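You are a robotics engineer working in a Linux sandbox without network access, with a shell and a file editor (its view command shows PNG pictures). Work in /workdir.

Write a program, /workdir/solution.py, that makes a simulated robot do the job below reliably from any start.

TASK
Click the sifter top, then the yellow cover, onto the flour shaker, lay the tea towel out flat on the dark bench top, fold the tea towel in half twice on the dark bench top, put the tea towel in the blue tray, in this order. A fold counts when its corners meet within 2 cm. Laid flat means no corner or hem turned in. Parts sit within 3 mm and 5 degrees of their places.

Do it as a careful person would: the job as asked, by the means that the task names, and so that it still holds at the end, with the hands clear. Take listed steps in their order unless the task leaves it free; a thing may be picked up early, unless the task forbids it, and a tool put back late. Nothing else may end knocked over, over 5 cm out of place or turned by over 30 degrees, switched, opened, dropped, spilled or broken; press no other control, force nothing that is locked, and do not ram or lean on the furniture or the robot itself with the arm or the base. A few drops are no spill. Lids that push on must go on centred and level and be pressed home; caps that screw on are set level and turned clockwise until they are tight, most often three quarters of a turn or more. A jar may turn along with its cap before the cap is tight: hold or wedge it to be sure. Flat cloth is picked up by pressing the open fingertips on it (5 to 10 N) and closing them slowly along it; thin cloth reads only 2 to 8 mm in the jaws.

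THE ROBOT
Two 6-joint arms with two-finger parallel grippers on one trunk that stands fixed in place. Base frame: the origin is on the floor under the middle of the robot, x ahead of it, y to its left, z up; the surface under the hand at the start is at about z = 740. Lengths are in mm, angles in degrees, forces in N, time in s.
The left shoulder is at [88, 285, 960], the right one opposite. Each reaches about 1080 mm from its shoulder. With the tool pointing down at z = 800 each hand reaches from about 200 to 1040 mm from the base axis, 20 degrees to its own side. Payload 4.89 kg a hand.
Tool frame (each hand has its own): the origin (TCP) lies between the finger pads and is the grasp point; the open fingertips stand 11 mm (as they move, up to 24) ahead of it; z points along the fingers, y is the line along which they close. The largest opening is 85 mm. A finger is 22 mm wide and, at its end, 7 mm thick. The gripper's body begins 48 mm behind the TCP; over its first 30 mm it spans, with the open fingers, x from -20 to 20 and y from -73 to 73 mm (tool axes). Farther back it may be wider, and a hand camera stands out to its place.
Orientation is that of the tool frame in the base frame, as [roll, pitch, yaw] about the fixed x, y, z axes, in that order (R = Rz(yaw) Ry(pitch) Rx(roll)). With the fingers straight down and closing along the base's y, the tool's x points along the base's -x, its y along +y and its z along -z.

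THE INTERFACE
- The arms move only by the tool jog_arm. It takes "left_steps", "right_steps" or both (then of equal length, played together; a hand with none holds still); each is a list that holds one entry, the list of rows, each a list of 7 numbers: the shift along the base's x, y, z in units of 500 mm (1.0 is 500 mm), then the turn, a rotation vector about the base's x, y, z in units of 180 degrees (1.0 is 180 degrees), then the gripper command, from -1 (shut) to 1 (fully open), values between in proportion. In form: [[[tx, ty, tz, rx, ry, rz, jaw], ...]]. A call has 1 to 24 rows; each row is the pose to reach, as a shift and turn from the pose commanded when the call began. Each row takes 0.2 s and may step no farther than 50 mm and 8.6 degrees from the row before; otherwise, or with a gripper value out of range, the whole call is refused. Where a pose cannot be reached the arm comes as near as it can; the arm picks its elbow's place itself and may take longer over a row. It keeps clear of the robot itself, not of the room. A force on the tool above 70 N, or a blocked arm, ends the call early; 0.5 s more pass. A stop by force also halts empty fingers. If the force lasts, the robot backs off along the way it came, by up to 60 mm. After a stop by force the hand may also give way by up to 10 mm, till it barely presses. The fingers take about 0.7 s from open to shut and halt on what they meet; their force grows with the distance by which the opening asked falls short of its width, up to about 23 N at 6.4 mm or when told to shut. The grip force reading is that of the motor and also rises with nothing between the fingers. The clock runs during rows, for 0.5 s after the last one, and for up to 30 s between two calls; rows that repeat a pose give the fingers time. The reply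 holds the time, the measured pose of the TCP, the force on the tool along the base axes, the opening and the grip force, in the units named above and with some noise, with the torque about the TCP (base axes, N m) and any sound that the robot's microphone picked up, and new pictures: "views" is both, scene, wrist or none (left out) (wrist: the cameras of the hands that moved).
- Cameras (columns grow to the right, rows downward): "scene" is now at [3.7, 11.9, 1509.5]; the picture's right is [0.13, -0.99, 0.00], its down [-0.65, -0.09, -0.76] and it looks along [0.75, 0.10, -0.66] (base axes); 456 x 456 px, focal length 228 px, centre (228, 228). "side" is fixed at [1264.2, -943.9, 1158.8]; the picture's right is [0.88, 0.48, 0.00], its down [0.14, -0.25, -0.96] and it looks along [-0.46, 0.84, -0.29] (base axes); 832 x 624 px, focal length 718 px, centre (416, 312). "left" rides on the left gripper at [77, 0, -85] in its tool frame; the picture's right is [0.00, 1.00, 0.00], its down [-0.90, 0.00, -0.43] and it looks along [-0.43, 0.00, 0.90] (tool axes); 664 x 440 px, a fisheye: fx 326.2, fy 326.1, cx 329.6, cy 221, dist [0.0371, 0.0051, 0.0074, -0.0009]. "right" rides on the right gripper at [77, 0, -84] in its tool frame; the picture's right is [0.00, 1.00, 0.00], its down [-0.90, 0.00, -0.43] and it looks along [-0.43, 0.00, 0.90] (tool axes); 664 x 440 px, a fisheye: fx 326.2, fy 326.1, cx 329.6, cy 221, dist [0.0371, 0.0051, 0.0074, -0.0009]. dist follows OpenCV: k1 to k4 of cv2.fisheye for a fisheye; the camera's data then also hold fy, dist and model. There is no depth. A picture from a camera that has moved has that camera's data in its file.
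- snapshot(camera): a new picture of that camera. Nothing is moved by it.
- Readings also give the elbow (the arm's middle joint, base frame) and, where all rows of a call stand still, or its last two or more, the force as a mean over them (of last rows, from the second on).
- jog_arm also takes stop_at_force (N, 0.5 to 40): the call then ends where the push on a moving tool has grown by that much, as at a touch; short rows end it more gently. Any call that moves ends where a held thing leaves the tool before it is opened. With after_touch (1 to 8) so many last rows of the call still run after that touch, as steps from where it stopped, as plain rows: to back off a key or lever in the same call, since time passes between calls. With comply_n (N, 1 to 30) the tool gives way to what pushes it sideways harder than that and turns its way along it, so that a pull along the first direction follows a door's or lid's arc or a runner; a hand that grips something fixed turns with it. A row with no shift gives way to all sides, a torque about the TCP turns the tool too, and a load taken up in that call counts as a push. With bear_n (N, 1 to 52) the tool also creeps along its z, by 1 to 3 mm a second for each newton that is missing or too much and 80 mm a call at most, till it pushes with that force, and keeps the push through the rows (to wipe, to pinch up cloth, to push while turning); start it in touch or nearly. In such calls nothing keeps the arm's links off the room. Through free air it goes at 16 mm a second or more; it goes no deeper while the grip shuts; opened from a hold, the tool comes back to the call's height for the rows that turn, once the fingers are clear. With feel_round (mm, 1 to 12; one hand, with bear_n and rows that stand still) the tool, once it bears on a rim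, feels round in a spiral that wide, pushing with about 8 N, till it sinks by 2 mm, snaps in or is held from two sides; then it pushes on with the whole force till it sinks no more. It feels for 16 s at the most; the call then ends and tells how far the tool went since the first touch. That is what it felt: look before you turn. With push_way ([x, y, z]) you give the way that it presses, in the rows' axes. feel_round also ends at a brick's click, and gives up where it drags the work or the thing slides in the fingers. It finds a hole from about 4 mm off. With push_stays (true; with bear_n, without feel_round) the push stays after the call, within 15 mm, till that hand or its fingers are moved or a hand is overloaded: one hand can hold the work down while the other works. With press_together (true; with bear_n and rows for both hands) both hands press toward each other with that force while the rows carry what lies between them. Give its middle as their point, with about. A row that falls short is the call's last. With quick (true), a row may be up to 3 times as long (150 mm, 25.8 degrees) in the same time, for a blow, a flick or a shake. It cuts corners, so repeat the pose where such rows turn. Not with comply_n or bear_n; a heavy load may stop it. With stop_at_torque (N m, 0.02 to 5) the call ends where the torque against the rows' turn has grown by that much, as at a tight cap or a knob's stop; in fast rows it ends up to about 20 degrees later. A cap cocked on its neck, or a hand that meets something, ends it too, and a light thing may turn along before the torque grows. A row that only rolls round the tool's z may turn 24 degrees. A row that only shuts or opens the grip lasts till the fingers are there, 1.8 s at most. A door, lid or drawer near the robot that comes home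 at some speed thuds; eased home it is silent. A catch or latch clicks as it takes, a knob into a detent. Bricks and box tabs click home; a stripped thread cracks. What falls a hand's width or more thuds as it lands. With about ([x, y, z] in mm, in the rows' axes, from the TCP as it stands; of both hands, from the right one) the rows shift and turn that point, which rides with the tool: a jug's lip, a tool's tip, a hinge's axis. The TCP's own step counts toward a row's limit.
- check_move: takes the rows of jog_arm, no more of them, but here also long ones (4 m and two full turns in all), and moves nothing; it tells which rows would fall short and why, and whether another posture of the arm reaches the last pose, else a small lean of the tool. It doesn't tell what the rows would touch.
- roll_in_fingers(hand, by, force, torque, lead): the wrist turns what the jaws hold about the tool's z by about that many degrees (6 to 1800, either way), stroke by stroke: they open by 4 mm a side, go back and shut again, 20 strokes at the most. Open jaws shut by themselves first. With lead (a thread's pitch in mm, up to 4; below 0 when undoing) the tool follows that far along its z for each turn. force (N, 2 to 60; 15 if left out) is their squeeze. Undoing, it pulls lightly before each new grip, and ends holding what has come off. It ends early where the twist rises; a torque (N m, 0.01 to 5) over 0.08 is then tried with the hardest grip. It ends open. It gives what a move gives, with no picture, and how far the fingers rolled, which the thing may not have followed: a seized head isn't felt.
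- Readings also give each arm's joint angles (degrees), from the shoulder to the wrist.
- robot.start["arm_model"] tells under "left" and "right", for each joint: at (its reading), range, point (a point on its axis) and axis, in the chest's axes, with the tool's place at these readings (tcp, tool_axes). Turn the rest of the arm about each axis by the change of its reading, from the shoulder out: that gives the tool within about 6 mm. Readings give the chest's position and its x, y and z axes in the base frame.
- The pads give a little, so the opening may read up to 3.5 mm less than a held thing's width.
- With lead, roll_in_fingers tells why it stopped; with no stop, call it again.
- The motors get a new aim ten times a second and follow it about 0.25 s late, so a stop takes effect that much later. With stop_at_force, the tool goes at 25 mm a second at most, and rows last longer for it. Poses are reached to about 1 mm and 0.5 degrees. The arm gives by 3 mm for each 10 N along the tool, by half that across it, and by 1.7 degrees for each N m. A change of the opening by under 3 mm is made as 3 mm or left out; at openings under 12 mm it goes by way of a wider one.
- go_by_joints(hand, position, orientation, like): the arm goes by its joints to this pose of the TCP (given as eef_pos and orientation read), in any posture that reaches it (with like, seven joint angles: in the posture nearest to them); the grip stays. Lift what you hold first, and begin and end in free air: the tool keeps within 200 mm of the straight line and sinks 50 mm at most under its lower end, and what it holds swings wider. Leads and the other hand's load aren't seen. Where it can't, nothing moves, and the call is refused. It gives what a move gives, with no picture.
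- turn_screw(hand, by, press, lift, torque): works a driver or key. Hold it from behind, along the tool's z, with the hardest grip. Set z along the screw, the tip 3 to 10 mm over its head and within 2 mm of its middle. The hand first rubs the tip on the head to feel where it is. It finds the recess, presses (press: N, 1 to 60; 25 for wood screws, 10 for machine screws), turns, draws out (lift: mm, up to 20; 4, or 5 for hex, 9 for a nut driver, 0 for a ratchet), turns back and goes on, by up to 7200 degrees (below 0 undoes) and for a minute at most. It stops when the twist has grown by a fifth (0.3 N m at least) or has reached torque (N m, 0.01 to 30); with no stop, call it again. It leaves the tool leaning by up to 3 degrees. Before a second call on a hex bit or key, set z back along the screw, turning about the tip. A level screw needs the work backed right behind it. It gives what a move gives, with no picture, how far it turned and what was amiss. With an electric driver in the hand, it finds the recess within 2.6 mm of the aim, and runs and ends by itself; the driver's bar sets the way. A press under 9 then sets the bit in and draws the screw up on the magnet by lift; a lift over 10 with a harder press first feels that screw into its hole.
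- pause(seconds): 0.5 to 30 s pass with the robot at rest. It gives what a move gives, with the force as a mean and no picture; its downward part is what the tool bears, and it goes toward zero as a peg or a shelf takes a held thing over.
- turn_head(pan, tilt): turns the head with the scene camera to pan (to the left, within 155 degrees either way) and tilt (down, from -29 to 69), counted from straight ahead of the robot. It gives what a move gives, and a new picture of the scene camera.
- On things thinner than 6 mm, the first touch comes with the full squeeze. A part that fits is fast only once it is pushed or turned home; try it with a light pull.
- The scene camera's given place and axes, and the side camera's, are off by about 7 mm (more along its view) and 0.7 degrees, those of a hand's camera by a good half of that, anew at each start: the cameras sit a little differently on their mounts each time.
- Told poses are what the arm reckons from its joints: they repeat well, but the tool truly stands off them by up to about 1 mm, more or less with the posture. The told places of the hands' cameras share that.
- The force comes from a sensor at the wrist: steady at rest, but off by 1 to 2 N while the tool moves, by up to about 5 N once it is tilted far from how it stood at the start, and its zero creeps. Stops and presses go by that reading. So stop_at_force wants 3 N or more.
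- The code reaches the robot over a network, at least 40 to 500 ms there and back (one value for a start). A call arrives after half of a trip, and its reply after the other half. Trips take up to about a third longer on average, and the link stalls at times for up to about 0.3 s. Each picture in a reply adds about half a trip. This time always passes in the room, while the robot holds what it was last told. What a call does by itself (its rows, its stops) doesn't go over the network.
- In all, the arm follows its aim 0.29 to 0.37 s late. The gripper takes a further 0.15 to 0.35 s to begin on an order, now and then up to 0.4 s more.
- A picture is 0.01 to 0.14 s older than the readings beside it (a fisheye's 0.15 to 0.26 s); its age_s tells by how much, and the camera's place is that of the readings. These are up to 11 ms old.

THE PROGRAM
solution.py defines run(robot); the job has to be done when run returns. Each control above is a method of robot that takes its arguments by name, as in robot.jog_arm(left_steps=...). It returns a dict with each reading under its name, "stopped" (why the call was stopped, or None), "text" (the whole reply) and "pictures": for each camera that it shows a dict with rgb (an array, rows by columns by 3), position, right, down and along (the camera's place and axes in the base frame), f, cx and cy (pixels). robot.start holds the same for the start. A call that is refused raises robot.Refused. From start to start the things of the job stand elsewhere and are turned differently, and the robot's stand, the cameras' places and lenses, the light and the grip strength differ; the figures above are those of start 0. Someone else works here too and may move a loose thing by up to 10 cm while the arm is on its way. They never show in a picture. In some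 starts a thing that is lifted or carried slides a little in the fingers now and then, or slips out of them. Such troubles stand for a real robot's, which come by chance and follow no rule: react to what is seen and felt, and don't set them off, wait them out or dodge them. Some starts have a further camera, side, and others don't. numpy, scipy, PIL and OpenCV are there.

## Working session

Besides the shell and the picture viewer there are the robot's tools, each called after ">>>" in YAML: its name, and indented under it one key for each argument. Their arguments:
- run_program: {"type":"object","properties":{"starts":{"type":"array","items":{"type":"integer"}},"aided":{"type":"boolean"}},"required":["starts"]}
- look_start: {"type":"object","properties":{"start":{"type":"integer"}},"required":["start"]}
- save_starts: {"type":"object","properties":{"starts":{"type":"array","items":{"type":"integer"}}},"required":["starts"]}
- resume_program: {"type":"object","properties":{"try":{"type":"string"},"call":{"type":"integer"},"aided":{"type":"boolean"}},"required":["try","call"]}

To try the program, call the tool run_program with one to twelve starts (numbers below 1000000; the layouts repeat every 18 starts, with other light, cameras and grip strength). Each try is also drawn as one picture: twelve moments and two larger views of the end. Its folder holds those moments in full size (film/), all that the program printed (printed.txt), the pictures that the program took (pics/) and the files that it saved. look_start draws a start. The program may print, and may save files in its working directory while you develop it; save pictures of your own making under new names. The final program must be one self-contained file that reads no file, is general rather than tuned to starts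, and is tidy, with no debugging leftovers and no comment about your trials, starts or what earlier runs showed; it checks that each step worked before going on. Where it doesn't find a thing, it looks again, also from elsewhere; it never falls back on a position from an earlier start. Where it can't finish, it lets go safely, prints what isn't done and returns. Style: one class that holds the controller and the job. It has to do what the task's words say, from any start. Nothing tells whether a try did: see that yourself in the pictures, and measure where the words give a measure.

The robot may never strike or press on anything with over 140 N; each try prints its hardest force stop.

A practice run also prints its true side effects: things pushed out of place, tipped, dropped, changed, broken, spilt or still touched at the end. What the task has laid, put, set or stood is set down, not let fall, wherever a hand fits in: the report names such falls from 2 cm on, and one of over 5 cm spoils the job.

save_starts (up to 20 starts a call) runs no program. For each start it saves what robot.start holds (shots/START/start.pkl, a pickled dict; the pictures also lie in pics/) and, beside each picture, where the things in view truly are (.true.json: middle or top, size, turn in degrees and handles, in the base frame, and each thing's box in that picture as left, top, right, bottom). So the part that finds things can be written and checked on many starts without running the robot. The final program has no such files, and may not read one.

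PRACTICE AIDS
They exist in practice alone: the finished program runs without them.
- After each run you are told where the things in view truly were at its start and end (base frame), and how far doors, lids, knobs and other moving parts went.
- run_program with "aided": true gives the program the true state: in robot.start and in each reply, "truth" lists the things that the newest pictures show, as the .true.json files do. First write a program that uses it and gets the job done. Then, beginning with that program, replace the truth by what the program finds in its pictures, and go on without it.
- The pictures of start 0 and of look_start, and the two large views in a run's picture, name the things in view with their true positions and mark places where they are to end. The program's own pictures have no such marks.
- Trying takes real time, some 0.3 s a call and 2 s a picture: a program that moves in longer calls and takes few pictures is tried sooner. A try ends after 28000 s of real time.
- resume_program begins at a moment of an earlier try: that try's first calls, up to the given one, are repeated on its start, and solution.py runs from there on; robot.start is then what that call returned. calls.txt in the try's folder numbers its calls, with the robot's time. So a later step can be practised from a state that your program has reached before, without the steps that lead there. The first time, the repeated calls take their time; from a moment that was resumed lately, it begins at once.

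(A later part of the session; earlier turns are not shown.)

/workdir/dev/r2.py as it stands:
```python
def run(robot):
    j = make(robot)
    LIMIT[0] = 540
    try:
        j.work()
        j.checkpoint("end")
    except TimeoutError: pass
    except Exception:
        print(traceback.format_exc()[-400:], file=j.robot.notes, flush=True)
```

View /workdir/tmp/b.png

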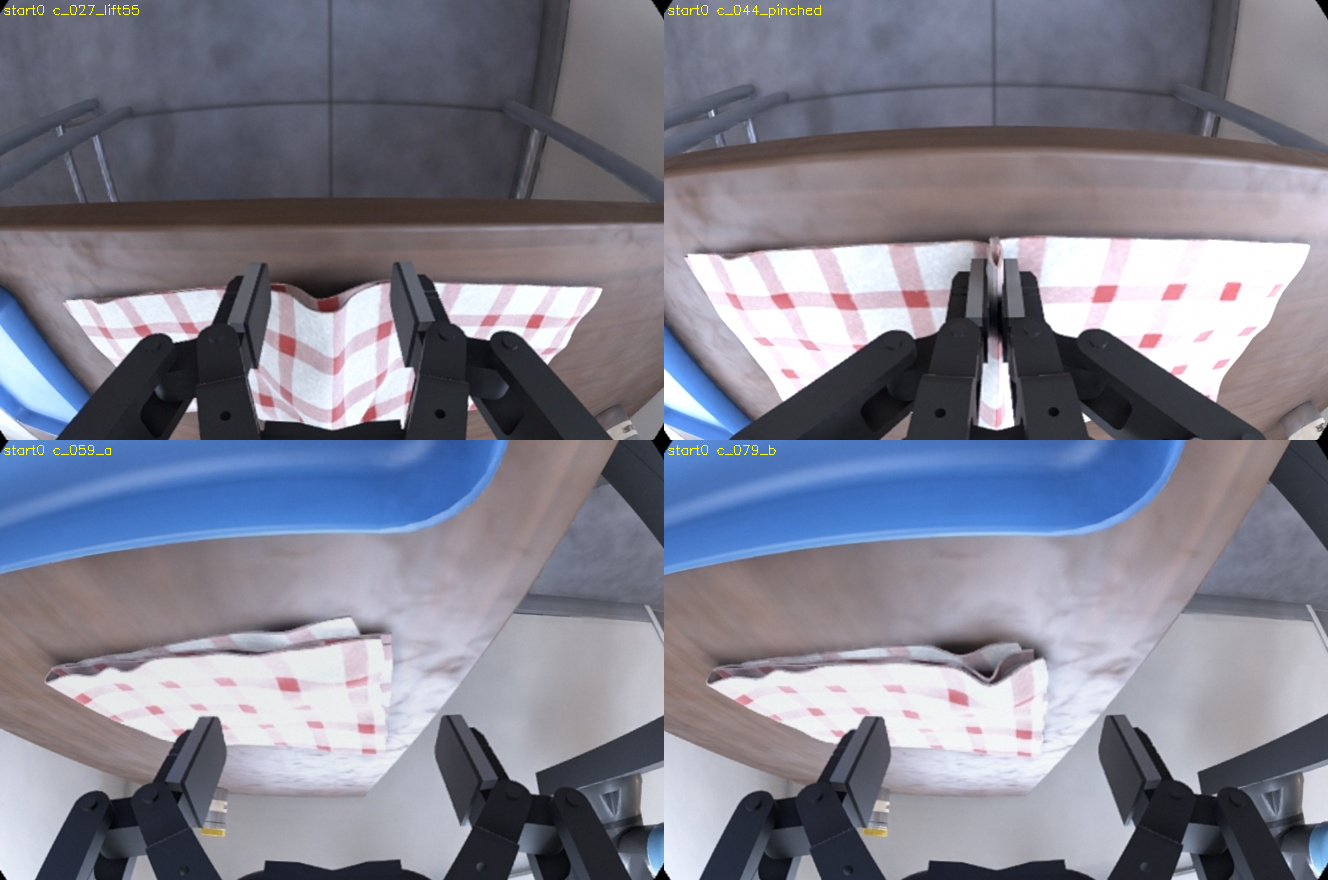

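```bash
cd /workdir/dev; wc -l p*.py r11.py r2.py devwrap.py; cat p0_head.py p1_motion.py
```

```text
  257 p0_head.py
  148 p1_motion.py
  150 p2_vision.py
  186 p3_lids.py
  352 p4_towel.py
   42 p5_job.py
   18 pv.py
   49 r11.py
    9 r2.py
   81 devwrap.py
 1292 total
"""Cap the flour shaker, then lay out, fold and put away the tea towel.

Lengths are in mm, angles in degrees, forces in N, all in the robot's base frame.
"""
import itertools

import cv2
import numpy as np
from scipy.optimize import least_squares
from scipy.spatial.transform import Rotation

LEFT, RIGHT = HANDS = ("left", "right")
SIDE = {LEFT: 1, RIGHT: -1}
NEAR, FAR = 1, -1           # the towel's long hems, by the way along x that leads from them into the cloth
UP = np.array([0.0, 0.0, 1.0])
OPEN = 85.0                 # widest opening of the jaws
REACH_OF_TIPS = 24.0        # shut fingertips ahead of the TCP
BENCH_Z = 740.0
SILL_Z = 1045.0             # top of the window sill along the bench's left end
TRAY_HEIGHT = 30.0

# Round parts: size, and the brightness profile (radius, weight) across the edge of the top face.
PARTS = {
    "shaker": dict(height=88.0, radius=27.5, edge=((23.0, -0.5), (24.8, 1.0), (26.8, -0.5))),
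    "sifter": dict(height=22.0, radius=30.0, edge=((21.3, 0.5), (23.2, -1.0), (25.2, 0.5))),
    "cover": dict(height=14.0, radius=27.5, edge=((26.0, 1.0), (28.4, -1.0))),
}
SEATED_TOP = {"sifter": 102.0, "cover": 108.0}  # height of the shaker with this lid clicked on
TOWEL_SHORT, TOWEL_LONG = 315.0, 428.0
# Outline of the towel, flat and folded once and twice: bounds of its depth and width, largest misfit of a quadrangle.
NEAT_SHAPES = (((305, 325), (423, 445), 9), ((147, 166), (420, 448), 14), ((202, 228), (146, 170), 14))
FOLD_WIDTH = 40.0
ONE_LAYER = 2.65            # a ridge of a single layer reads less than this in the jaws
SPLAY = {LEFT: 30.0, RIGHT: 6.0}                # how far the hands lean apart for the second fold


def heading(degrees):
    """Level unit vector that points so many degrees to the left of straight ahead."""
    return np.array([np.cos(np.radians(degrees)), np.sin(np.radians(degrees)), 0.0])


def bearing(vector):
    return float(np.degrees(np.arctan2(vector[1], vector[0])))


def unit(vector):
    return np.asarray(vector, float) / max(np.linalg.norm(vector), 1e-9)


def at(point, height):
    """The point so high over the bench."""
    return np.array([point[0], point[1], BENCH_Z + height])


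def fingers_down(yaw=0.0, lean=0.0, toward=None):
    """Tool pointing down, its camera looking along `yaw`, its tips leaning `toward` a bearing."""
    axis = np.cross(heading(yaw if toward is None else toward), UP)
    return Rotation.from_rotvec(np.radians(lean) * axis) * Rotation.from_euler("xyz", [180, 0, 180 + yaw], degrees=True)


def tip_reach(opening):
    """The fingertips swing back as the jaws open."""
    return REACH_OF_TIPS - 0.9 * (57.0 - np.sqrt(57.0 ** 2 - (opening / 2 - 4.6) ** 2))


def hand_spheres(opening):
    """Fingers, knuckles, body, camera and plug of a hand as rows of x, y, z, radius in tool axes."""
    pairs = [(opening / 2 + 4, tip_reach(opening) - 10, 12), (opening / 2 + 10, -20, 18), (50, -62, 24)]
    return np.array([(0, side * y, z, r) for y, z, r in pairs for side in (-1, 1)]
                    + [(0, 0, -90, 42), (0, 0, -140, 45), (84, 0, -90, 24), (-52, 0, -105, 28)])


def camera_axes(picture):
    return np.array([picture["right"], picture["down"], picture["along"]], float)


def fisheye_gain(picture, angle):
    return 1 + sum(k * angle ** (2 * n + 2) for n, k in enumerate(picture["dist"]))


def to_pixels(picture, points):
    """Where points show in a hand camera's picture."""
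    local = (np.asarray(points) - picture["position"]) @ camera_axes(picture).T
    radius = np.maximum(np.hypot(local[..., 0], local[..., 1]), 1e-6)
    angle = np.arctan2(radius, local[..., 2])
    scale = angle * fisheye_gain(picture, angle) / radius
    return np.stack([picture["cx"] + picture["f"] * scale * local[..., 0],
                     picture["cy"] + picture["fy"] * scale * local[..., 1]], -1)


def to_plane(picture, pixels, z):
    """Where the rays through pixels of a hand camera meet the level plane at z."""
    offset = (pixels - [picture["cx"], picture["cy"]]) / [picture["f"], picture["fy"]]
    radius = angle = np.maximum(np.linalg.norm(offset, axis=1), 1e-9)
    for _ in range(6):
        angle = radius / fisheye_gain(picture, angle)
    rays = np.c_[offset * (np.sin(angle) / radius)[:, None], np.cos(angle)] @ camera_axes(picture)
    return picture["position"] + rays * ((z - picture["position"][2]) / rays[:, 2:])


def remounted(picture, error):
    """The picture with its camera shifted (mm) and turned (mrad) in its own axes."""
    axes = camera_axes(picture)
    right, down, along = Rotation.from_rotvec(error[3:] / 1000).as_matrix() @ axes
    return dict(picture, position=picture["position"] + error[:3] @ axes, right=right, down=down, along=along)


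def clear_of_fingers(picture, position, rotation, opening, loaded=False):
    """Mask of the pixels that show the room, not the hand, its load or the lens's dark corners."""
    rows, columns = picture["rgb"].shape[:2]
    clear = cv2.circle(np.zeros((rows, columns), np.uint8), (columns // 2, rows // 2), 350, 1, -1)
    clear[:2] = clear[-55:] = clear[:, :3] = clear[:, -3:] = 0
    half, tip = opening / 2, tip_reach(opening) + 3
    profile = [(half - 3, tip), (half + 13, tip), (half + 36, -24), (80, -52), (10, -52), (half - 5, -25)]
    shapes = [[(x, side * y, z) for x in (-14, 14) for y, z in profile] for side in (-1, 1)]
    if loaded:
        shapes.append([(x, y, z) for x in (-33, 33) for y in (-half, half) for z in (tip + 6, -8)])
    for shape in shapes:
        pixels = to_pixels(picture, position + rotation.apply(shape))
        cv2.fillConvexPoly(clear, cv2.convexHull(pixels.astype(np.int32)), 0)
    return clear


def plan_view(picture, box, height=0.0, step=1.0):
    """Log colours of the plane so high over the bench (rows along x, columns along y), and where it is in view."""
    x, y = np.meshgrid(np.arange(box[0], box[1], step), np.arange(box[2], box[3], step), indexing="ij")
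    pixels = to_pixels(picture, np.stack([x, y, np.full_like(x, BENCH_Z + height)], -1)).astype(np.float32)
    u, v = pixels[..., 0], pixels[..., 1]
    colours = cv2.remap(np.log(picture["rgb"].astype(np.float32) + 5), u, v, cv2.INTER_LINEAR)
    return colours, cv2.remap(picture["clear"], u, v, cv2.INTER_NEAREST) > 0


def disc(radius):
    return cv2.getStructuringElement(cv2.MORPH_ELLIPSE, (2 * int(radius) + 1,) * 2)


def disc_mean(image, radius):
    kernel = disc(radius).astype(np.float32)
    return cv2.filter2D(image.astype(np.float32), -1, kernel / kernel.sum())


def outlines(mask):
    """Outer contours of a plan view's mask as arrays of row, column; the largest first."""
    found = cv2.findContours(mask.astype(np.uint8), cv2.RETR_EXTERNAL, cv2.CHAIN_APPROX_NONE)[0]
    return [c[:, 0, ::-1].astype(np.float32) for c in sorted(found, key=cv2.contourArea, reverse=True)]


def tip_of(outline, outward):
    """The outline's point farthest along a direction, and the directions of the two edges that leave it."""
    index = (outline @ outward[:2]).argmax()
    ring = np.roll(outline, -index, axis=0) - outline[index]
    return outline[index], *(unit(way[(np.linalg.norm(way, axis=1) > 45).argmax()]) for way in (ring, ring[::-1]))


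def spot_on_cloth(outline, corner, along, inward, margin=15.0):
    """The place nearest to a corner, a finger's width inside its hem, that has cloth all round it."""
    contour = outline.astype(np.float32)
    spots = [(a + abs(25 - b) / 2, corner + a * along + b * inward) for a in range(18, 90, 4) for b in range(1, 50, 4)]
    return min(spots, key=lambda spot: spot[0] + 10 * max(0, margin - cv2.pointPolygonTest(contour, spot[1], True)))[1]


def quadrangle(outline):
    """Corners of the four straight sides that fit an outline, anticlockwise from near right, and its largest misfit."""
    box = cv2.boxPoints(cv2.minAreaRect(outline.astype(np.float32))).astype(float)
    middle = box.mean(0)
    box = box[np.argsort([bearing(corner - middle) for corner in box])]
    normals, offsets = [], []
    for start, end in zip(box, np.roll(box, -1, axis=0)):
        along, inward = unit(end - start), middle - (start + end) / 2
        share = (outline - start) @ along / np.linalg.norm(end - start)
        side = outline[(np.abs(share - 0.5) < 0.4) & ((outline - start) @ inward < 0.6 * inward @ inward)]
        dx, dy, x, y = cv2.fitLine(side.astype(np.float32), cv2.DIST_HUBER, 0, 0.01, 0.01).ravel() \
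            if len(side) > 10 else (*along, *start)
        normals.append([-dy, dx])
        offsets.append(dx * y - dy * x)
    corners = np.array([np.linalg.lstsq([normals[i - 1], normals[i]], [offsets[i - 1], offsets[i]], rcond=None)[0]
                        for i in range(4)])
    border = np.linspace(corners, np.roll(corners, -1, axis=0), 30).reshape(-1, 2)
    return corners, np.linalg.norm(border[:, None] - outline, axis=2).min(1).max()


def side_lengths(corners):
    """Of the right, far, left and near side."""
    return np.linalg.norm(np.roll(corners, -1, axis=0) - corners, axis=1)


def times_folded(corners, misfit):
    """0 for a towel that lies flat, 1 or 2 for one neatly folded so often, else None."""
    deep, wide = side_lengths(corners).reshape(2, 2).T
    for folds, (depth, width, most_misfit) in enumerate(NEAT_SHAPES):
        if depth[0] < min(deep) and max(deep) < depth[1] and width[0] < min(wide) and max(wide) < width[1] \
                and misfit < most_misfit:
            return folds
    return None


def is_spread(corners):
    deep, wide = side_lengths(corners).reshape(2, 2).T
    return min(deep) > TOWEL_SHORT - 45 and max(abs(wide - TOWEL_LONG)) < 35


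def flawed_far_only(outline, corners):
    """Whether the towel lies spread with its near corners out, but with a far corner or the far hem turned in."""
    gaps = np.linalg.norm(corners[:, None] - outline, axis=2).min(1)
    return is_spread(corners) and max(gaps[[0, 3]]) < 9 and (max(gaps[1:3]) > 9 or min(side_lengths(corners)) < TOWEL_SHORT - 10)


def weave_slant(picture, start, end, inward):
    """By how many degrees the checks just inside a line run askew to it."""
    along = np.linspace(start, end, int(np.linalg.norm(end - start) / 1.5))
    points = along[len(along) // 8:-len(along) // 8, None] + np.arange(8, 60, 1.5)[:, None] * inward
    pixels = to_pixels(picture, np.insert(points, 2, BENCH_Z + 3, axis=-1)).astype(np.float32)
    colours = cv2.remap(np.log(picture["rgb"].astype(np.float32) + 5), pixels[..., 0], pixels[..., 1], cv2.INTER_LINEAR)
    down, right = np.gradient(cv2.GaussianBlur(colours[..., 0] - colours[..., 1], (0, 0), 1.2))
    slope = (down + 1j * right)[3:-3, 3:-3]
    turns = [np.angle((part ** 4 / (np.abs(part) ** 3 + 1e-9)).sum(), deg=True) / 4 for part in np.array_split(slope, 3)]
    return 0.6 * np.abs(turns).mean() + 0.4 * np.ptp(turns)


def long_hems(picture, outline):
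    """Long hems that lie on top and run across the bench, each as (flaw, right end, left end, way into the cloth)."""
    hull = cv2.approxPolyDP(cv2.convexHull(outline.astype(np.float32)), 5, True)[:, 0].astype(float)
    hems = []
    for right, left in itertools.permutations(hull, 2):
        length, along = np.linalg.norm(left - right), unit(left - right)
        inward = np.array([along[1], -along[0]])
        inward *= np.sign(inward @ (outline.mean(0) - right))
        depths = (outline - right) @ inward
        if TOWEL_LONG - 85 < length < TOWEL_LONG + 20 and along[1] > 0.55 and depths.max() > 215 and depths.min() > -135:
            slant = weave_slant(picture, right, left, inward)
            if slant < 11:
                hems.append((slant + abs(length - TOWEL_LONG) / 12, right, left, inward))
    return hems


class Job:
    """The controller and the job. A step that goes wrong raises RuntimeError and is tried afresh."""

    def __init__(self, robot):
        self.robot = robot
        self.now = robot.start
        self.model = robot.start["arm_model"]
        self.aim = {hand: self.pose(hand) for hand in HANDS}
        self.jaw = {hand: OPEN for hand in HANDS}
        self.held = {}                                  # hand -> least opening while it has its load
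        self.mount_error = {hand: np.zeros(6) for hand in HANDS}
        self.front = self.left_end = None               # the bench's edges
        self.tray = None                                # corners of the tray's rim
        self.places = {}                                # part -> where it was last seen
        self.lids_on = []
        self.snaps = 0                                  # heard since the last lid was picked up
        self.in_hand = None                             # the part that the left hand took last
        self.taken_from = None                          # its place then, and the TCP's offset from its foot
        self.shaker_home = None                         # set while the shaker stands aside
        self.folds = None                               # how often the towel is folded since it lay flat
        self.lays = []                                  # hems by which it was laid since it was shaken out

    # ---------------------------------------------------------------- motion

    def pose(self, hand):
        return (np.array(self.now[hand + "_eef_pos"], float),
                Rotation.from_euler("xyz", self.now[hand + "_orientation"], degrees=True))

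    def shoulder(self, hand):
        return np.add(self.model[hand]["point"][0], self.robot.start["chest position"])

    def opening(self, hand):
        return self.now[hand + "_gripper_width"]

    def play(self, rows, **options):
        """Run rows of (position, rotation, opening) for each hand; True unless the robot stopped early."""
        count = max(map(len, rows.values()))
        for first in range(0, count, 24):
            chunk = {hand: [way[min(i, len(way) - 1)] for i in range(first, min(first + 24, count))]
                     for hand, way in rows.items()}
            steps = {}
            for hand, way in chunk.items():
                origin, turn = self.aim[hand]
                steps[hand + "_steps"] = [[[*map(float, (p - origin) / 500),
                                            *map(float, (r * turn.inv()).as_rotvec() / np.pi),
                                            float(np.clip(2 * jaw / OPEN - 1, -1, 1))] for p, r, jaw in way]]
            self.now = self.robot.jog_arm(**steps, **options)
            stopped = self.now["stopped"]
            self.snaps += any(line.startswith("heard") and "snap" in line for line in self.now["text"].splitlines())
            for hand, way in chunk.items():
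                position, rotation, self.jaw[hand] = way[-1]
                true_position, true_rotation = self.pose(hand)
                arrived = (np.linalg.norm(true_position - position) < 8
                           and (true_rotation * rotation.inv()).magnitude() < 0.06)
                keep = arrived and not stopped and "bear_n" not in options
                self.aim[hand] = (position, rotation) if keep else (true_position, true_rotation)
            for hand, least in list(self.held.items()):
                if self.opening(hand) < least:
                    del self.held[hand]
                    raise RuntimeError(f"the {hand} hand lost its load")
            if stopped:
                if "stop_at_force" not in options:
                    raise RuntimeError(stopped)
                return False
        return True

    def move(self, ways, step=45.0, rest=0, **options):
        """Lead each hand through its waypoints (position, rotation, opening); what is left out stays."""
        ways = {hand: way if isinstance(way, list) else [way] for hand, way in ways.items()}
        last = {hand: (*self.aim[hand], self.jaw[hand]) for hand in ways}
        rows = {hand: [] for hand in ways}
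        for index in range(max(map(len, ways.values()))):
            goal, count = {}, 1
            for hand, way in ways.items():
                given = (*way[min(index, len(way) - 1)], None, None)
                position, rotation, jaw = (old if new is None else new for old, new in zip(last[hand], given))
                goal[hand] = (np.asarray(position, float), rotation, jaw)
                count = max(count, np.linalg.norm(position - last[hand][0]) / step,
                            np.degrees((rotation * last[hand][1].inv()).magnitude()) / 8.3)
            count = int(np.ceil(count))
            for hand in ways:
                (p0, r0, _), (p1, r1, jaw) = last[hand], goal[hand]
                turn = (r1 * r0.inv()).as_rotvec()
                rows[hand] += [(p0 + (p1 - p0) * i / count, Rotation.from_rotvec(turn * i / count) * r0, jaw)
                               for i in range(1, count + 1)]
            last = goal
        finished = self.play({hand: way + way[-1:] * rest for hand, way in rows.items()}, **options)
        if finished and rest and not options:
            self.aim.update({hand: self.pose(hand) for hand in ways})
        return finished

    def travel(self, goals, height=0.0, rest=1):
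        """Go to the goals by way of at least this height over the bench; if an arm falls short, on an inner way."""
        for inward in (0, 60):
            ways = {}
            for hand, (position, rotation, *jaw) in goals.items():
                here = self.aim[hand][0]
                ways[hand] = [(at(here + inward * unit(self.shoulder(hand) - here), max(height, here[2] - BENCH_Z)),),
                              (at(position, max(height, position[2] - BENCH_Z)), rotation, *jaw), (position,)]
            self.move(ways, rest=rest)
            if all(np.linalg.norm(self.aim[hand][0] - goal[0]) < 10 for hand, goal in goals.items()):
                return
        raise RuntimeError("an arm fell short of its goal")

    def set_jaws(self, openings, **options):
        """Step each hand's jaws through the openings and wait until they stand still."""
        self.play({hand: [(*self.aim[hand], jaw) for jaw in steps] for hand, steps in openings.items()}, **options)
        for _ in range(4):
            moving = [hand for hand in openings if self.opening(hand) > self.jaw[hand] + 4
                      and self.now[hand + "_grasp_force"] < 12 or self.opening(hand) < self.jaw[hand] - 6]
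            if not moving:
                break
            self.play({hand: [(*self.aim[hand], self.jaw[hand])] for hand in moving})

    def let_go(self, openings):
        for hand in openings:
            self.held.pop(hand, None)
        self.set_jaws({hand: [jaw] for hand, jaw in openings.items()})

    def joints_for(self, hand, position, rotation):
        """Places of the arm's joints with the tool at this pose, or None if it is out of easy reach."""
        model = self.model[hand]
        limits = np.array(model["range"], float).T + [[8], [-8]]
        limits[:, 2] = 0
        chest = np.array(self.robot.start["chest position"])
        angles = np.array(model["at"], float)
        for _ in range(30):
            turn, shift, points, axes = np.eye(3), np.zeros(3), [], []
            for point, axis, change in zip(model["point"], model["axis"], np.radians(angles - model["at"])):
                points.append(turn @ point + shift)
                axes.append(turn @ axis)
                swing = cv2.Rodrigues(axes[-1] * change)[0]
                turn, shift = swing @ turn, swing @ (shift - points[-1]) + points[-1]
            tcp, tool = turn @ model["tcp"] + shift, turn @ np.transpose(model["tool_axes"])
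            miss = np.r_[position - chest - tcp, 300 * Rotation.from_matrix(rotation.as_matrix() @ tool.T).as_rotvec()]
            if np.linalg.norm(miss) < 1:
                return np.array(points) + chest
            jacobian = np.vstack([np.cross(axes, tcp - np.array(points)).T, 300 * np.transpose(axes)])
            change = np.degrees(jacobian.T @ np.linalg.solve(jacobian @ jacobian.T + 25 * np.eye(6), miss))
            angles = np.clip(angles + change * min(1, 25 / np.abs(change).max()), *limits)
        return None

    def reaches(self, hand, position, rotation):
        """Whether the arm gets there with its elbow and wrist clear of the window sill."""
        joints = self.joints_for(hand, position, rotation)
        return joints is not None and all(y < self.left_end - 76 or z > SILL_Z + 70 for _, y, z in joints[3:])

    def leaning_to_reach(self, hand, position, yaw, least=0.0, toward=None, ahead=0.0, splay=0.0):
        """The most upright tool that gets a point so far ahead of its TCP there; it leans outward by default."""
        if toward is None:
            toward = bearing(position - self.shoulder(hand))
        for lean in np.arange(least, 69, 4):
            rotation = fingers_down(yaw, lean, toward) * Rotation.from_euler("y", -splay, degrees=True)
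            tcp = position - rotation.apply([0, 0, ahead])
            if self.reaches(hand, tcp, rotation) and self.reaches(hand, at(tcp, max(tcp[2] - BENCH_Z, 110) + 20), rotation):
                return rotation
        raise RuntimeError(f"{np.round(position)} is out of the {hand} hand's reach")

    def clearance(self, position, rotation, opening, ignore=()):
        """Least gap between the hand at this pose and the round parts."""
        spheres = hand_spheres(opening)
        centres = position + rotation.apply(spheres[:, :3])
        gaps = [100.0]
        for name, place in self.places.items():
            if name not in ignore:
                beside = np.linalg.norm(centres[:, :2] - place[:2], axis=1) - 30
                above = centres[:, 2] - BENCH_Z - self.height_of(name)
                gaps.append((np.hypot(np.maximum(beside, 0), np.maximum(above, 0)) - spheres[:, 3]).min())
        return min(gaps)
```

```bash
cd /workdir/dev; cat p4_towel.py
```

```text
    # ---------------------------------------------------------------- handling cloth

    def towel_side(self):
        """Where the right side of the spread towel is to lie: clear of the tray and within both arms' reach."""
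        return max(self.tray[:, 1].max() + 28, -70.0)

    def left_rest(self):
        return at((self.front + 120, self.towel_side() + 500), 300), fingers_down(-30), OPEN

    def look_at_towel(self, height=1.0):
        """A picture from above through the left hand's camera, and the towel's outline in it."""
        self.move({RIGHT: self.right_rest()})
        for dx, dy in ((0, 0), (60, 150), (-40, -120), (100, 0)):
            goal = at((self.front + 190 + dx, self.towel_side() + 250 + dy), 400)
            self.travel({LEFT: (goal, self.leaning_to_reach(LEFT, goal, 0), OPEN)}, 130)
            picture = self.picture(LEFT)
            outline = self.find_towel(picture, height)
            if outline is not None:
                return picture, outline
        raise RuntimeError("the towel is not to be seen")

    def tips(self, hand):
        return self.aim[hand][0] + self.aim[hand][1].apply([0, 0, REACH_OF_TIPS])

    def tips_at(self, hand, point, yaw, least=0.0, toward=None, splay=0.0):
        """Pose of the hand, as upright as its reach allows, with the shut fingertips at a point."""
        rotation = self.leaning_to_reach(hand, point, yaw, least, toward, REACH_OF_TIPS, splay)
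        return point - rotation.apply([0, 0, REACH_OF_TIPS]), rotation

    def touch_down(self, goals, force, offsets=None):
        """Bring the fingertips to poses just over the cloth, from above or from offsets, and let them bear on it."""
        close = all(np.linalg.norm(self.aim[hand][0] - goal[0]) < 70 for hand, goal in goals.items())
        self.travel({hand: (position + (offsets[hand] if offsets else 35 * UP), *rest)
                     for hand, (position, *rest) in goals.items()}, 0 if close else 110, rest=0)
        self.move({hand: (goal[0],) for hand, goal in goals.items()}, step=25, rest=1)
        self.move({hand: (None,) for hand in goals}, rest=3, bear_n=force)

    def pinching_pose(self, hand, point, ridge, width):
        """Both fingertips level at a point, closing across the ridge or, if that is out of reach, another way."""
        middle = -60 if hand == LEFT else 60
        for turn, lean in itertools.product((0, 20, -20, 90, 45, -45), (0, 6, -6, 12, -12, 18, -18, 25, -25, 32, -32, 38, -38)):
            rotation = fingers_down(middle + (bearing(ridge) + turn - middle + 90) % 180 - 90, lean)
            position = point + 11 * abs(np.sin(np.radians(lean))) * UP - rotation.apply([0, 0, tip_reach(width)])
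            if all(self.reaches(hand, position + lift * UP, rotation) for lift in (0, 95)):
                return position, rotation, width
        raise RuntimeError(f"the towel is out of the {hand} hand's reach")

    def slide_fingers(self, goals, shares, force):
        """Take the jaws through shares of their openings while the fingertips bear on the cloth."""
        # A hair's shift in each row keeps the fingers moving steadily instead of halting at every step.
        self.play({hand: [(self.aim[hand][0] + [0.2 * (i % 2), 0, 0], rotation, width * share) for i, share in enumerate(shares, 1)]
                   for hand, (_, rotation, width) in goals.items()}, bear_n=force)

    def pinch(self, goals, forces=(7,), good=None):
        """Press each hand's open fingertips on the cloth at (position, rotation, opening) and close them along it.

        While the catch is not good, spread it out again and try the next force.
        """
        self.touch_down(goals, forces[0])
        for force, after in zip(forces, (*forces[1:], None)):
            self.slide_fingers(goals, np.arange(5, -3, -1).clip(0) / 6, force)
            self.move({hand: [(self.aim[hand][0] + lift * UP,) for lift in (0.5, 1, 2, 4, 7)] for hand in goals})
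            self.grip(list(goals))
            if after is None or good():
                break
            self.note("again")
            self.move({hand: (self.aim[hand][0] - 7 * UP,) for hand in goals}, step=4)
            self.held = {hand: least for hand, least in self.held.items() if hand not in goals}
            self.slide_fingers(goals, np.arange(1, 7).clip(0, 4) / 3.2, force)
            self.move({hand: (self.aim[hand][0] + 15 * UP,) for hand in goals}, stop_at_force=30)
            self.move(goals, rest=2, stop_at_force=30)
            self.move({hand: (None,) for hand in goals}, rest=3, bear_n=after)
        self.move({hand: (self.aim[hand][0] + 10 * UP,) for hand in goals}, step=8)

    def grip(self, hands):
        """Shut the jaws firmly on cloth. Having halted on a fold that then gave way, they need a fresh order."""
        if any(self.jaw[hand] for hand in hands):
            self.set_jaws({hand: [0] for hand in hands})
        for _ in range(2):
            slack = [hand for hand in hands if self.now[hand + "_grasp_force"] < 14]
            if slack:
                self.note("slack", *[(self.opening(h) * 10, self.now[h + "_grasp_force"]) for h in slack])
                self.set_jaws({hand: [3.3, 0, 0] for hand in slack})
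        self.note("pinch", *[(self.opening(h) * 10, self.now[h + "_grasp_force"]) for h in hands])
        self.held.update({hand: 0.6 for hand in hands if self.opening(hand) > 0.9})
        if not all(hand in self.held for hand in hands):
            raise RuntimeError("the jaws caught no cloth")

    def pinch_at(self, spots, ridge, width, *more):
        self.pinch({hand: self.pinching_pose(hand, at(spot, 8), ridge, width) for hand, spot in spots.items()}, *more)

    def pinch_tip(self, hand, outline, outward, forces):
        """Pinch the top layer of the end that sticks out: a pointed end across, a flat corner along a hem."""
        tip, *edges = tip_of(outline, outward)
        spot, ridge, width = tip + 30 * unit(sum(edges)), sum(edges), 32.0
        if edges[0] @ edges[1] < 0.45:
            ridge, other = sorted(edges, key=lambda edge: edge @ outward[:2])
            spot, width = spot_on_cloth(outline, tip, ridge, unit(other - (other @ ridge) * ridge)), 40.0
        self.pinch_at({hand: spot}, ridge, width, forces, lambda: self.opening(hand) < ONE_LAYER + 0.4)

    def lead(self, sides, path, step=30.0, rest=0):
        """Lead the fingertips, closing along x, through (x, height, least lean), each hand at its own y."""
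        yaws = {hand: 90 if self.aim[hand][1].apply([1, 0, 0])[1] < 0 else -90 for hand in sides}
        splays = {hand: 0 for hand in sides}
        if 0 < np.ptp(list(sides.values())) < 200:
            splays = {hand: -SIDE[hand] * np.sign(yaws[hand]) * (SPLAY[hand] if yaws[LEFT] > 0 else 12) for hand in sides}
        self.move({hand: [self.tips_at(hand, at((x, y), height), yaws[hand], lean, 0, splays[hand])
                          for x, height, lean in path] for hand, y in sides.items()}, step=step, rest=rest)

    def hang(self, sides, x, length, lean=0):
        """Lift the cloth clear of the bench and let it come to rest hanging at x."""
        self.move({hand: (at(self.aim[hand][0], max(self.aim[hand][0][2] - BENCH_Z, 100)),) for hand in sides})
        self.lead(sides, [((x + self.aim[RIGHT][0][0]) / 2, length + 35, lean), (x, length + 35, lean)], rest=4)
        self.shot("hang")

    def lay_down(self, sides, length, end, drag, lean=40):
        """Lay the held cloth down toward the robot, so that its free end trails flat behind the fingertips."""
        self.hang(sides, end + length + drag, length, 15)
        self.lead(sides, [(end + length + drag - 10, length + 5, 20), (end + 40, 40, lean), (end, 12, lean)], step=22)
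        self.shot("down")

    def lay_away(self, sides, length, end, lean, back=0.0):
        """Draw the held cloth in over the bench's edge, which turns out its hanging corners, and lay it down."""
        self.hang(sides, self.front - 30, length)
        last = [(end + back, 42, lean)] if back else [(end - 30, 40, 0.7 * lean)]
        self.lead(sides, [(self.front - 30, length - 80, 0), (self.front + 0.45 * length, 0.3 * length + 20, 0),
                          *last, (end, 12, lean)], step=25)
        self.shot("away")

    def release(self, hands, back=30.0):
        """Open the jaws, draw them off the cloth and rise."""
        self.let_go({hand: 30 for hand in hands})
        self.move({hand: [(self.aim[hand][0] + [-back, 0, height],) for height in (15, 100)] for hand in hands})

    # ---------------------------------------------------------------- spreading the towel

    def trail(self):
        """Let the towel hang from the left hand and draw it out in a line; gives its outline and direction."""
        side = self.towel_side()
        top, end = at((self.front + 230, side + 10), 550), at((self.front + 45, self.left_end - 165), 36)
        rise = at(0.5 * (self.aim[LEFT][0] + top), 480)
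        hanging = self.leaning_to_reach(LEFT, top, -70, least=30)
        self.move({LEFT: [(at(self.aim[LEFT][0], 200),), (rise, hanging), (top,)]}, rest=3)
        self.move({LEFT: [(at(0.25 * top + 0.75 * end, 120), fingers_down(-75)), (end,)]}, step=35)
        view = at((self.front + 150, side + 130), 290)
        self.move({RIGHT: (view, self.leaning_to_reach(RIGHT, view, 10))}, rest=1)
        outline = self.find_towel(self.picture(RIGHT), 5.0)
        if outline is None:
            raise RuntimeError("the trailed towel is not to be seen")
        return outline, unit((top - end)[:2])

    def shake_out(self, outline):
        """The lowest point of a hanging towel is a corner. Held by two such, it drapes with a long hem on top."""
        middle, shoulder = outline.mean(0), self.shoulder(LEFT)[:2]
        outward = unit(max(outline, key=lambda point: np.linalg.norm(point - middle) + 0.3 * point[1]
                           - 3 * max(0, np.linalg.norm(point - shoulder) - 880)) - middle)
        for least in (440, 365, 0):
            self.pinch_tip(LEFT, outline, outward, (6,) if least == 440 else (6, 4))
            outline, outward = self.trail()
            length = np.linalg.norm(tip_of(outline, outward)[0] - self.aim[LEFT][0][:2])
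            self.note("trail", length)
            if length > least:
                break
            self.move({RIGHT: self.right_rest()})
            self.release([LEFT], 0)
        self.pinch_tip(RIGHT, outline, outward, (6, 4))
        span = max(self.stretch(485 - np.linalg.norm((self.tips(LEFT) - self.tips(RIGHT))[:2])) - 8, 260)
        side = self.towel_side() + 30
        self.lay_down({RIGHT: side, LEFT: side + span}, 280, self.front + 40, 70, lean=15)
        self.release(HANDS, 0)

    def stretch(self, slack):
        """Draw the hands apart by so much, or until the cloth between them is taut; gives their distance."""
        self.move({hand: (self.aim[hand][0] + 25 * UP,) for hand in HANDS})
        along = unit((self.tips(LEFT) - self.tips(RIGHT)) * [1, 1, 0])
        taut = slack > 8 and not self.move({hand: (self.aim[hand][0] + side * slack / 2 * along,)
                                            for hand, side in SIDE.items()}, step=2, stop_at_force=3.5)
        if taut:
            self.move({hand: (self.aim[hand][0] - 3 * side * along,) for hand, side in SIDE.items()})
        self.note("stretch", slack, str(taut), np.linalg.norm((self.tips(LEFT) - self.tips(RIGHT))[:2]))
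        return np.linalg.norm((self.tips(LEFT) - self.tips(RIGHT))[:2]) + (max(slack, -5) if slack <= 8 else 0)

    def lay_by_hem(self, outline, right, left, inward):
        """Take the towel by the ends of a long hem and lay it out afresh, the same face up."""
        along = unit(left - right)
        spots = {RIGHT: spot_on_cloth(outline, right, along, inward), LEFT: spot_on_cloth(outline, left, -along, inward)}
        self.pinch_at(spots, along, 44.0)
        span = self.stretch(TOWEL_LONG - 6 - np.linalg.norm(left - right))
        sides = {hand: self.towel_side() + (TOWEL_LONG + side * span) / 2 for hand, side in SIDE.items()}
        if inward[0] > 0:
            self.lay_down(sides, 285, self.front + 25, 70, lean=25)
            self.release(HANDS, 20)
        else:
            self.lay_away(sides, 285, self.front + 365, lean=28, back=15)
            self.release(HANDS, -10)
            self.draw_flat()

    def draw_flat(self):
        """Press the near corners flat and slide the towel by them toward the bench's edge; that draws its far hem out."""
        _, outline = self.look_at_towel()
        right, *_, left = quadrangle(outline)[0]
        self.note("laid", np.linalg.norm(left - right))
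        if abs(np.linalg.norm(left - right) - TOWEL_LONG) > 25:
            return
        corners = {RIGHT: right, LEFT: left}
        spots = {hand: min(outline, key=lambda point: np.linalg.norm(point - corners[hand])) + [10, -12 * side]
                 for hand, side in SIDE.items()}
        self.touch_down({hand: (*self.tips_at(hand, at(spots[hand], 6), -90 * side), 0) for hand, side in SIDE.items()},
                        7, {hand: [0, -20 * side, 20] for hand, side in SIDE.items()})
        self.move({hand: (self.aim[hand][0] + [self.front + 20 - corners[hand][0], 2 * side, 0],)
                   for hand, side in SIDE.items()}, step=12)
        self.move({hand: (self.aim[hand][0] + 60 * UP,) for hand in HANDS})

    def turn_round(self, corners):
        """Twirl the spread towel half round under two fingertips and lay it out by what was its near hem."""
        start, roomy = corners.mean(0), np.array([self.front + 200, self.tray[:, 1].max() + 280])
        ways = {hand: [(*self.tips_at(hand, at(start + (roomy - start) * min(1, turn / 30), 6) + 115 * side * heading(180 - turn),
                                      90 - turn), 0) for turn in range(0, 197, 7)] for hand, side in SIDE.items()}
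        self.touch_down({hand: way[0] for hand, way in ways.items()}, 5)
        self.move({hand: [(position + (self.aim[hand][0] - way[0][0]) * UP, *rest) for position, *rest in way[1:]]
                   for hand, way in ways.items()}, bear_n=5)
        self.move({hand: (self.aim[hand][0] + 60 * UP,) for hand in HANDS})
        _, outline = self.look_at_towel()
        _, right, left, _ = quadrangle(outline)[0]
        self.note("turned", np.linalg.norm(left - right))
        self.lay_by_hem(outline, right, left, heading(bearing(left - right) + 90)[:2])

    # ---------------------------------------------------------------- folding the towel

    def fold_once(self, corners):
        """Lift the towel by both ends of its long middle line and lay it down doubled."""
        right, left = corners[:2].mean(0), corners[2:].mean(0)
        along, span = unit(left - right), np.linalg.norm(left - right) - 36
        self.pinch_at({RIGHT: right + 18 * along, LEFT: left - 18 * along}, along, 44.0)
        middle = self.towel_side() + TOWEL_LONG / 2
        self.lay_away({RIGHT: middle - span / 2, LEFT: middle + span / 2}, 140, self.front + 165, 15)
        self.release(HANDS, -10)

    def fold_again(self, corners):
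        """Lift both layers of the strip by the ends of its short middle line, swing it round and lay it down doubled."""
        near, far = corners[[0, 3]].mean(0), corners[1:3].mean(0)
        middle, across, goals = (near + far) / 2, unit(far - near), {}
        for hand, spot in ((RIGHT, near + 15 * across), (LEFT, far - 15 * across)):
            rotation = fingers_down(bearing(across), -SIDE[hand] * SPLAY[hand])
            goals[hand] = (at(spot, 9 + SPLAY[hand] / 5) - rotation.apply([0, 0, tip_reach(FOLD_WIDTH)]), rotation, FOLD_WIDTH)
        self.pinch(goals, (10, 13, 16), lambda: self.opening(RIGHT) > ONE_LAYER)
        span = np.linalg.norm((self.tips(LEFT) - self.tips(RIGHT))[:2])
        stages = [(110, bearing(across))] + [(235, yaw) for yaw in np.linspace(bearing(across), 90, 9)]
        self.move({hand: [self.tips_at(hand, at(middle, height) + side * span / 2 * heading(yaw), yaw, splay=-side * SPLAY[hand])
                          for height, yaw in stages] for hand, side in SIDE.items()}, step=25)
        self.lay_away({hand: self.towel_side() + 120 + side * span / 2 for hand, side in SIDE.items()}, 205, self.front + 225, 15)
        self.release(HANDS, 0)

    def take_open_end(self, corners):
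        """Slide the folded towel's open end out over the bench's edge and take all its layers by their faces."""
        spots = {RIGHT: corners[0] + [0, 15], LEFT: corners[3] - [0, 17]}
        self.touch_down({hand: (*self.tips_at(hand, at(spot + [62, 0], 9), -90 * SIDE[hand], splay=12), 0)
                         for hand, spot in spots.items()}, 6)
        self.move({hand: [(self.aim[hand][0] + [self.front - 36 - spot[0], 0, lift],) for lift in (0, 0, 70)]
                   for hand, spot in spots.items()}, step=18)
        ways = {}
        for hand, (_, y) in spots.items():
            rotation = fingers_down(-90 * SIDE[hand], 62, 0) * Rotation.from_euler("y", -12, degrees=True)
            lower_tip = rotation.apply([0, -34 * SIDE[hand], tip_reach(68)])
            ways[hand] = [(at((self.front + dx, y), height) - lower_tip, rotation, 68)
                          for dx, height in ((-50, 10), (-35, -30), (-7, -33), (-7, -23), (-16, -3), (-8, 2))]
        self.travel({hand: way[0] for hand, way in ways.items()}, 110, rest=0)
        self.move({hand: way[1:3] for hand, way in ways.items()}, step=15, rest=1)
        self.move({hand: way[3:] for hand, way in ways.items()}, step=8, rest=1)
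        self.grip(HANDS)
        return {hand: spot[1] for hand, spot in spots.items()}

    def put_in_tray(self, corners):
        """Carry the folded towel by its open end and lay it down in the tray."""
        if not self.find_tray(self.picture(RIGHT)):
            self.search_tray()
        sides = self.take_open_end(corners)
        self.lead(sides, [(self.front + 25, 75, 55), (self.front + 80, 160, 35), (self.front + 150, 255, 20)], step=22)
        x, y = self.tray.mean(0)
        sides = {hand: y + side * np.ptp(list(sides.values())) / 2 for hand, side in SIDE.items()}
        self.lead(sides, [(x + 60, 260, 20), (x + 120, 255, 20)], step=25, rest=4)
        self.lead(sides, [(x + 115, 200, 25), (x - 35, 50, 32), (x - 70, 20, 32)], step=22)
        self.release(HANDS)
        self.move({LEFT: self.left_rest(), RIGHT: self.right_rest()}, rest=1)
        outline = self.find_towel(self.picture(RIGHT), 10.0)
        if outline is None or any(cv2.pointPolygonTest(np.float32(self.tray), point, True) < -5 for point in outline):
            raise RuntimeError("the towel is not inside the tray")
        corners, misfit = quadrangle(outline)
        self.note("tray", side_lengths(corners), misfit)
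        return times_folded(corners, misfit) == 2

    def fetch_back(self, outline):
        """Bring a towel that lies in or on the tray back to the bench."""
        inner = max(outline[::5], key=lambda point: point[1] - abs(point[0] - self.tray[:, 0].mean()))
        spot = np.clip(outline.mean(0) + 0.5 * (inner - outline.mean(0)), self.tray.min(0) + 70, self.tray.max(0) - 70)
        self.move({LEFT: self.left_rest()})
        self.pinch({RIGHT: self.pinching_pose(RIGHT, at(spot, 14), heading(90), 50.0)})
        self.put_down()

    def put_down(self):
        """Lift whatever cloth the hands hold over the middle of the bench and lower it there in a heap."""
        shift = max(0, self.towel_side() + 130 - min(self.tips(hand)[1] for hand in self.held))
        self.move({hand: (at(self.aim[hand][0], max(self.aim[hand][0][2] - BENCH_Z, 200)),) for hand in self.held})
        self.lead({hand: self.tips(hand)[1] for hand in self.held}, [(self.front + 150, 430, 0)])
        self.lead({hand: self.tips(hand)[1] + shift for hand in self.held}, [(self.front + 200, 430, 0), (self.front + 230, 30, 0)])
        self.release(list(self.held), 0)

    def hands_off(self):
        """Get rid of any cloth gently and take the hands away."""
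        if any(self.tips(hand)[2] > BENCH_Z + 70 or self.tips(hand)[0] < self.front + 10 for hand in self.held):
            idle = {hand: self.left_rest() if hand == LEFT else self.right_rest() for hand in HANDS if hand not in self.held}
            if idle:
                self.travel(idle, 150)
            self.put_down()
        self.let_go({hand: max(40, self.jaw[hand]) for hand in HANDS})
        self.move({hand: (at(self.aim[hand][0], max(150, self.aim[hand][0][2] - BENCH_Z)),) for hand in HANDS})

    def work_on_towel(self):
        """Look at the towel and take the one step that its shape calls for; True once it lies folded in the tray."""
        picture, outline = self.look_at_towel(1.0 + 2.5 * (0 if self.folds is None else self.folds + 1))
        corners, misfit = quadrangle(outline)
        shape = times_folded(corners, misfit)
        self.note("look", str(shape), side_lengths(corners), misfit)
        in_order = shape == 0 or self.folds is not None and shape in (self.folds, self.folds + 1)
        self.folds = shape if in_order else None
        hems = long_hems(picture, outline)
        if outline[:, 1].mean() < self.tray[:, 1].max():
            self.fetch_back(outline)
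        elif self.folds == 0:
            self.checkpoint("flat")
            self.lays = []
            self.fold_once(corners)
        elif self.folds == 1:
            self.checkpoint("f1")
            self.fold_again(corners)
        elif self.folds == 2:
            self.checkpoint("f2")
            return self.put_in_tray(corners)
        elif len(self.lays) < 6 and flawed_far_only(outline, corners):
            self.lays.append(FAR)
            self.turn_round(corners)
        elif len(self.lays) < 6 and hems:
            liked = NEAR if self.lays[-1:] == [FAR] and not is_spread(corners) else FAR
            flaw, right, left, inward = min(hems, key=lambda hem: hem[0] - 3 * liked * np.sign(hem[3][0]))
            self.lays.append(np.sign(inward[0]))
            self.note("hem", flaw, self.lays[-1])
            self.lay_by_hem(outline, right, left, inward)
        else:
            self.lays = []
            self.shake_out(outline)
        return False
```

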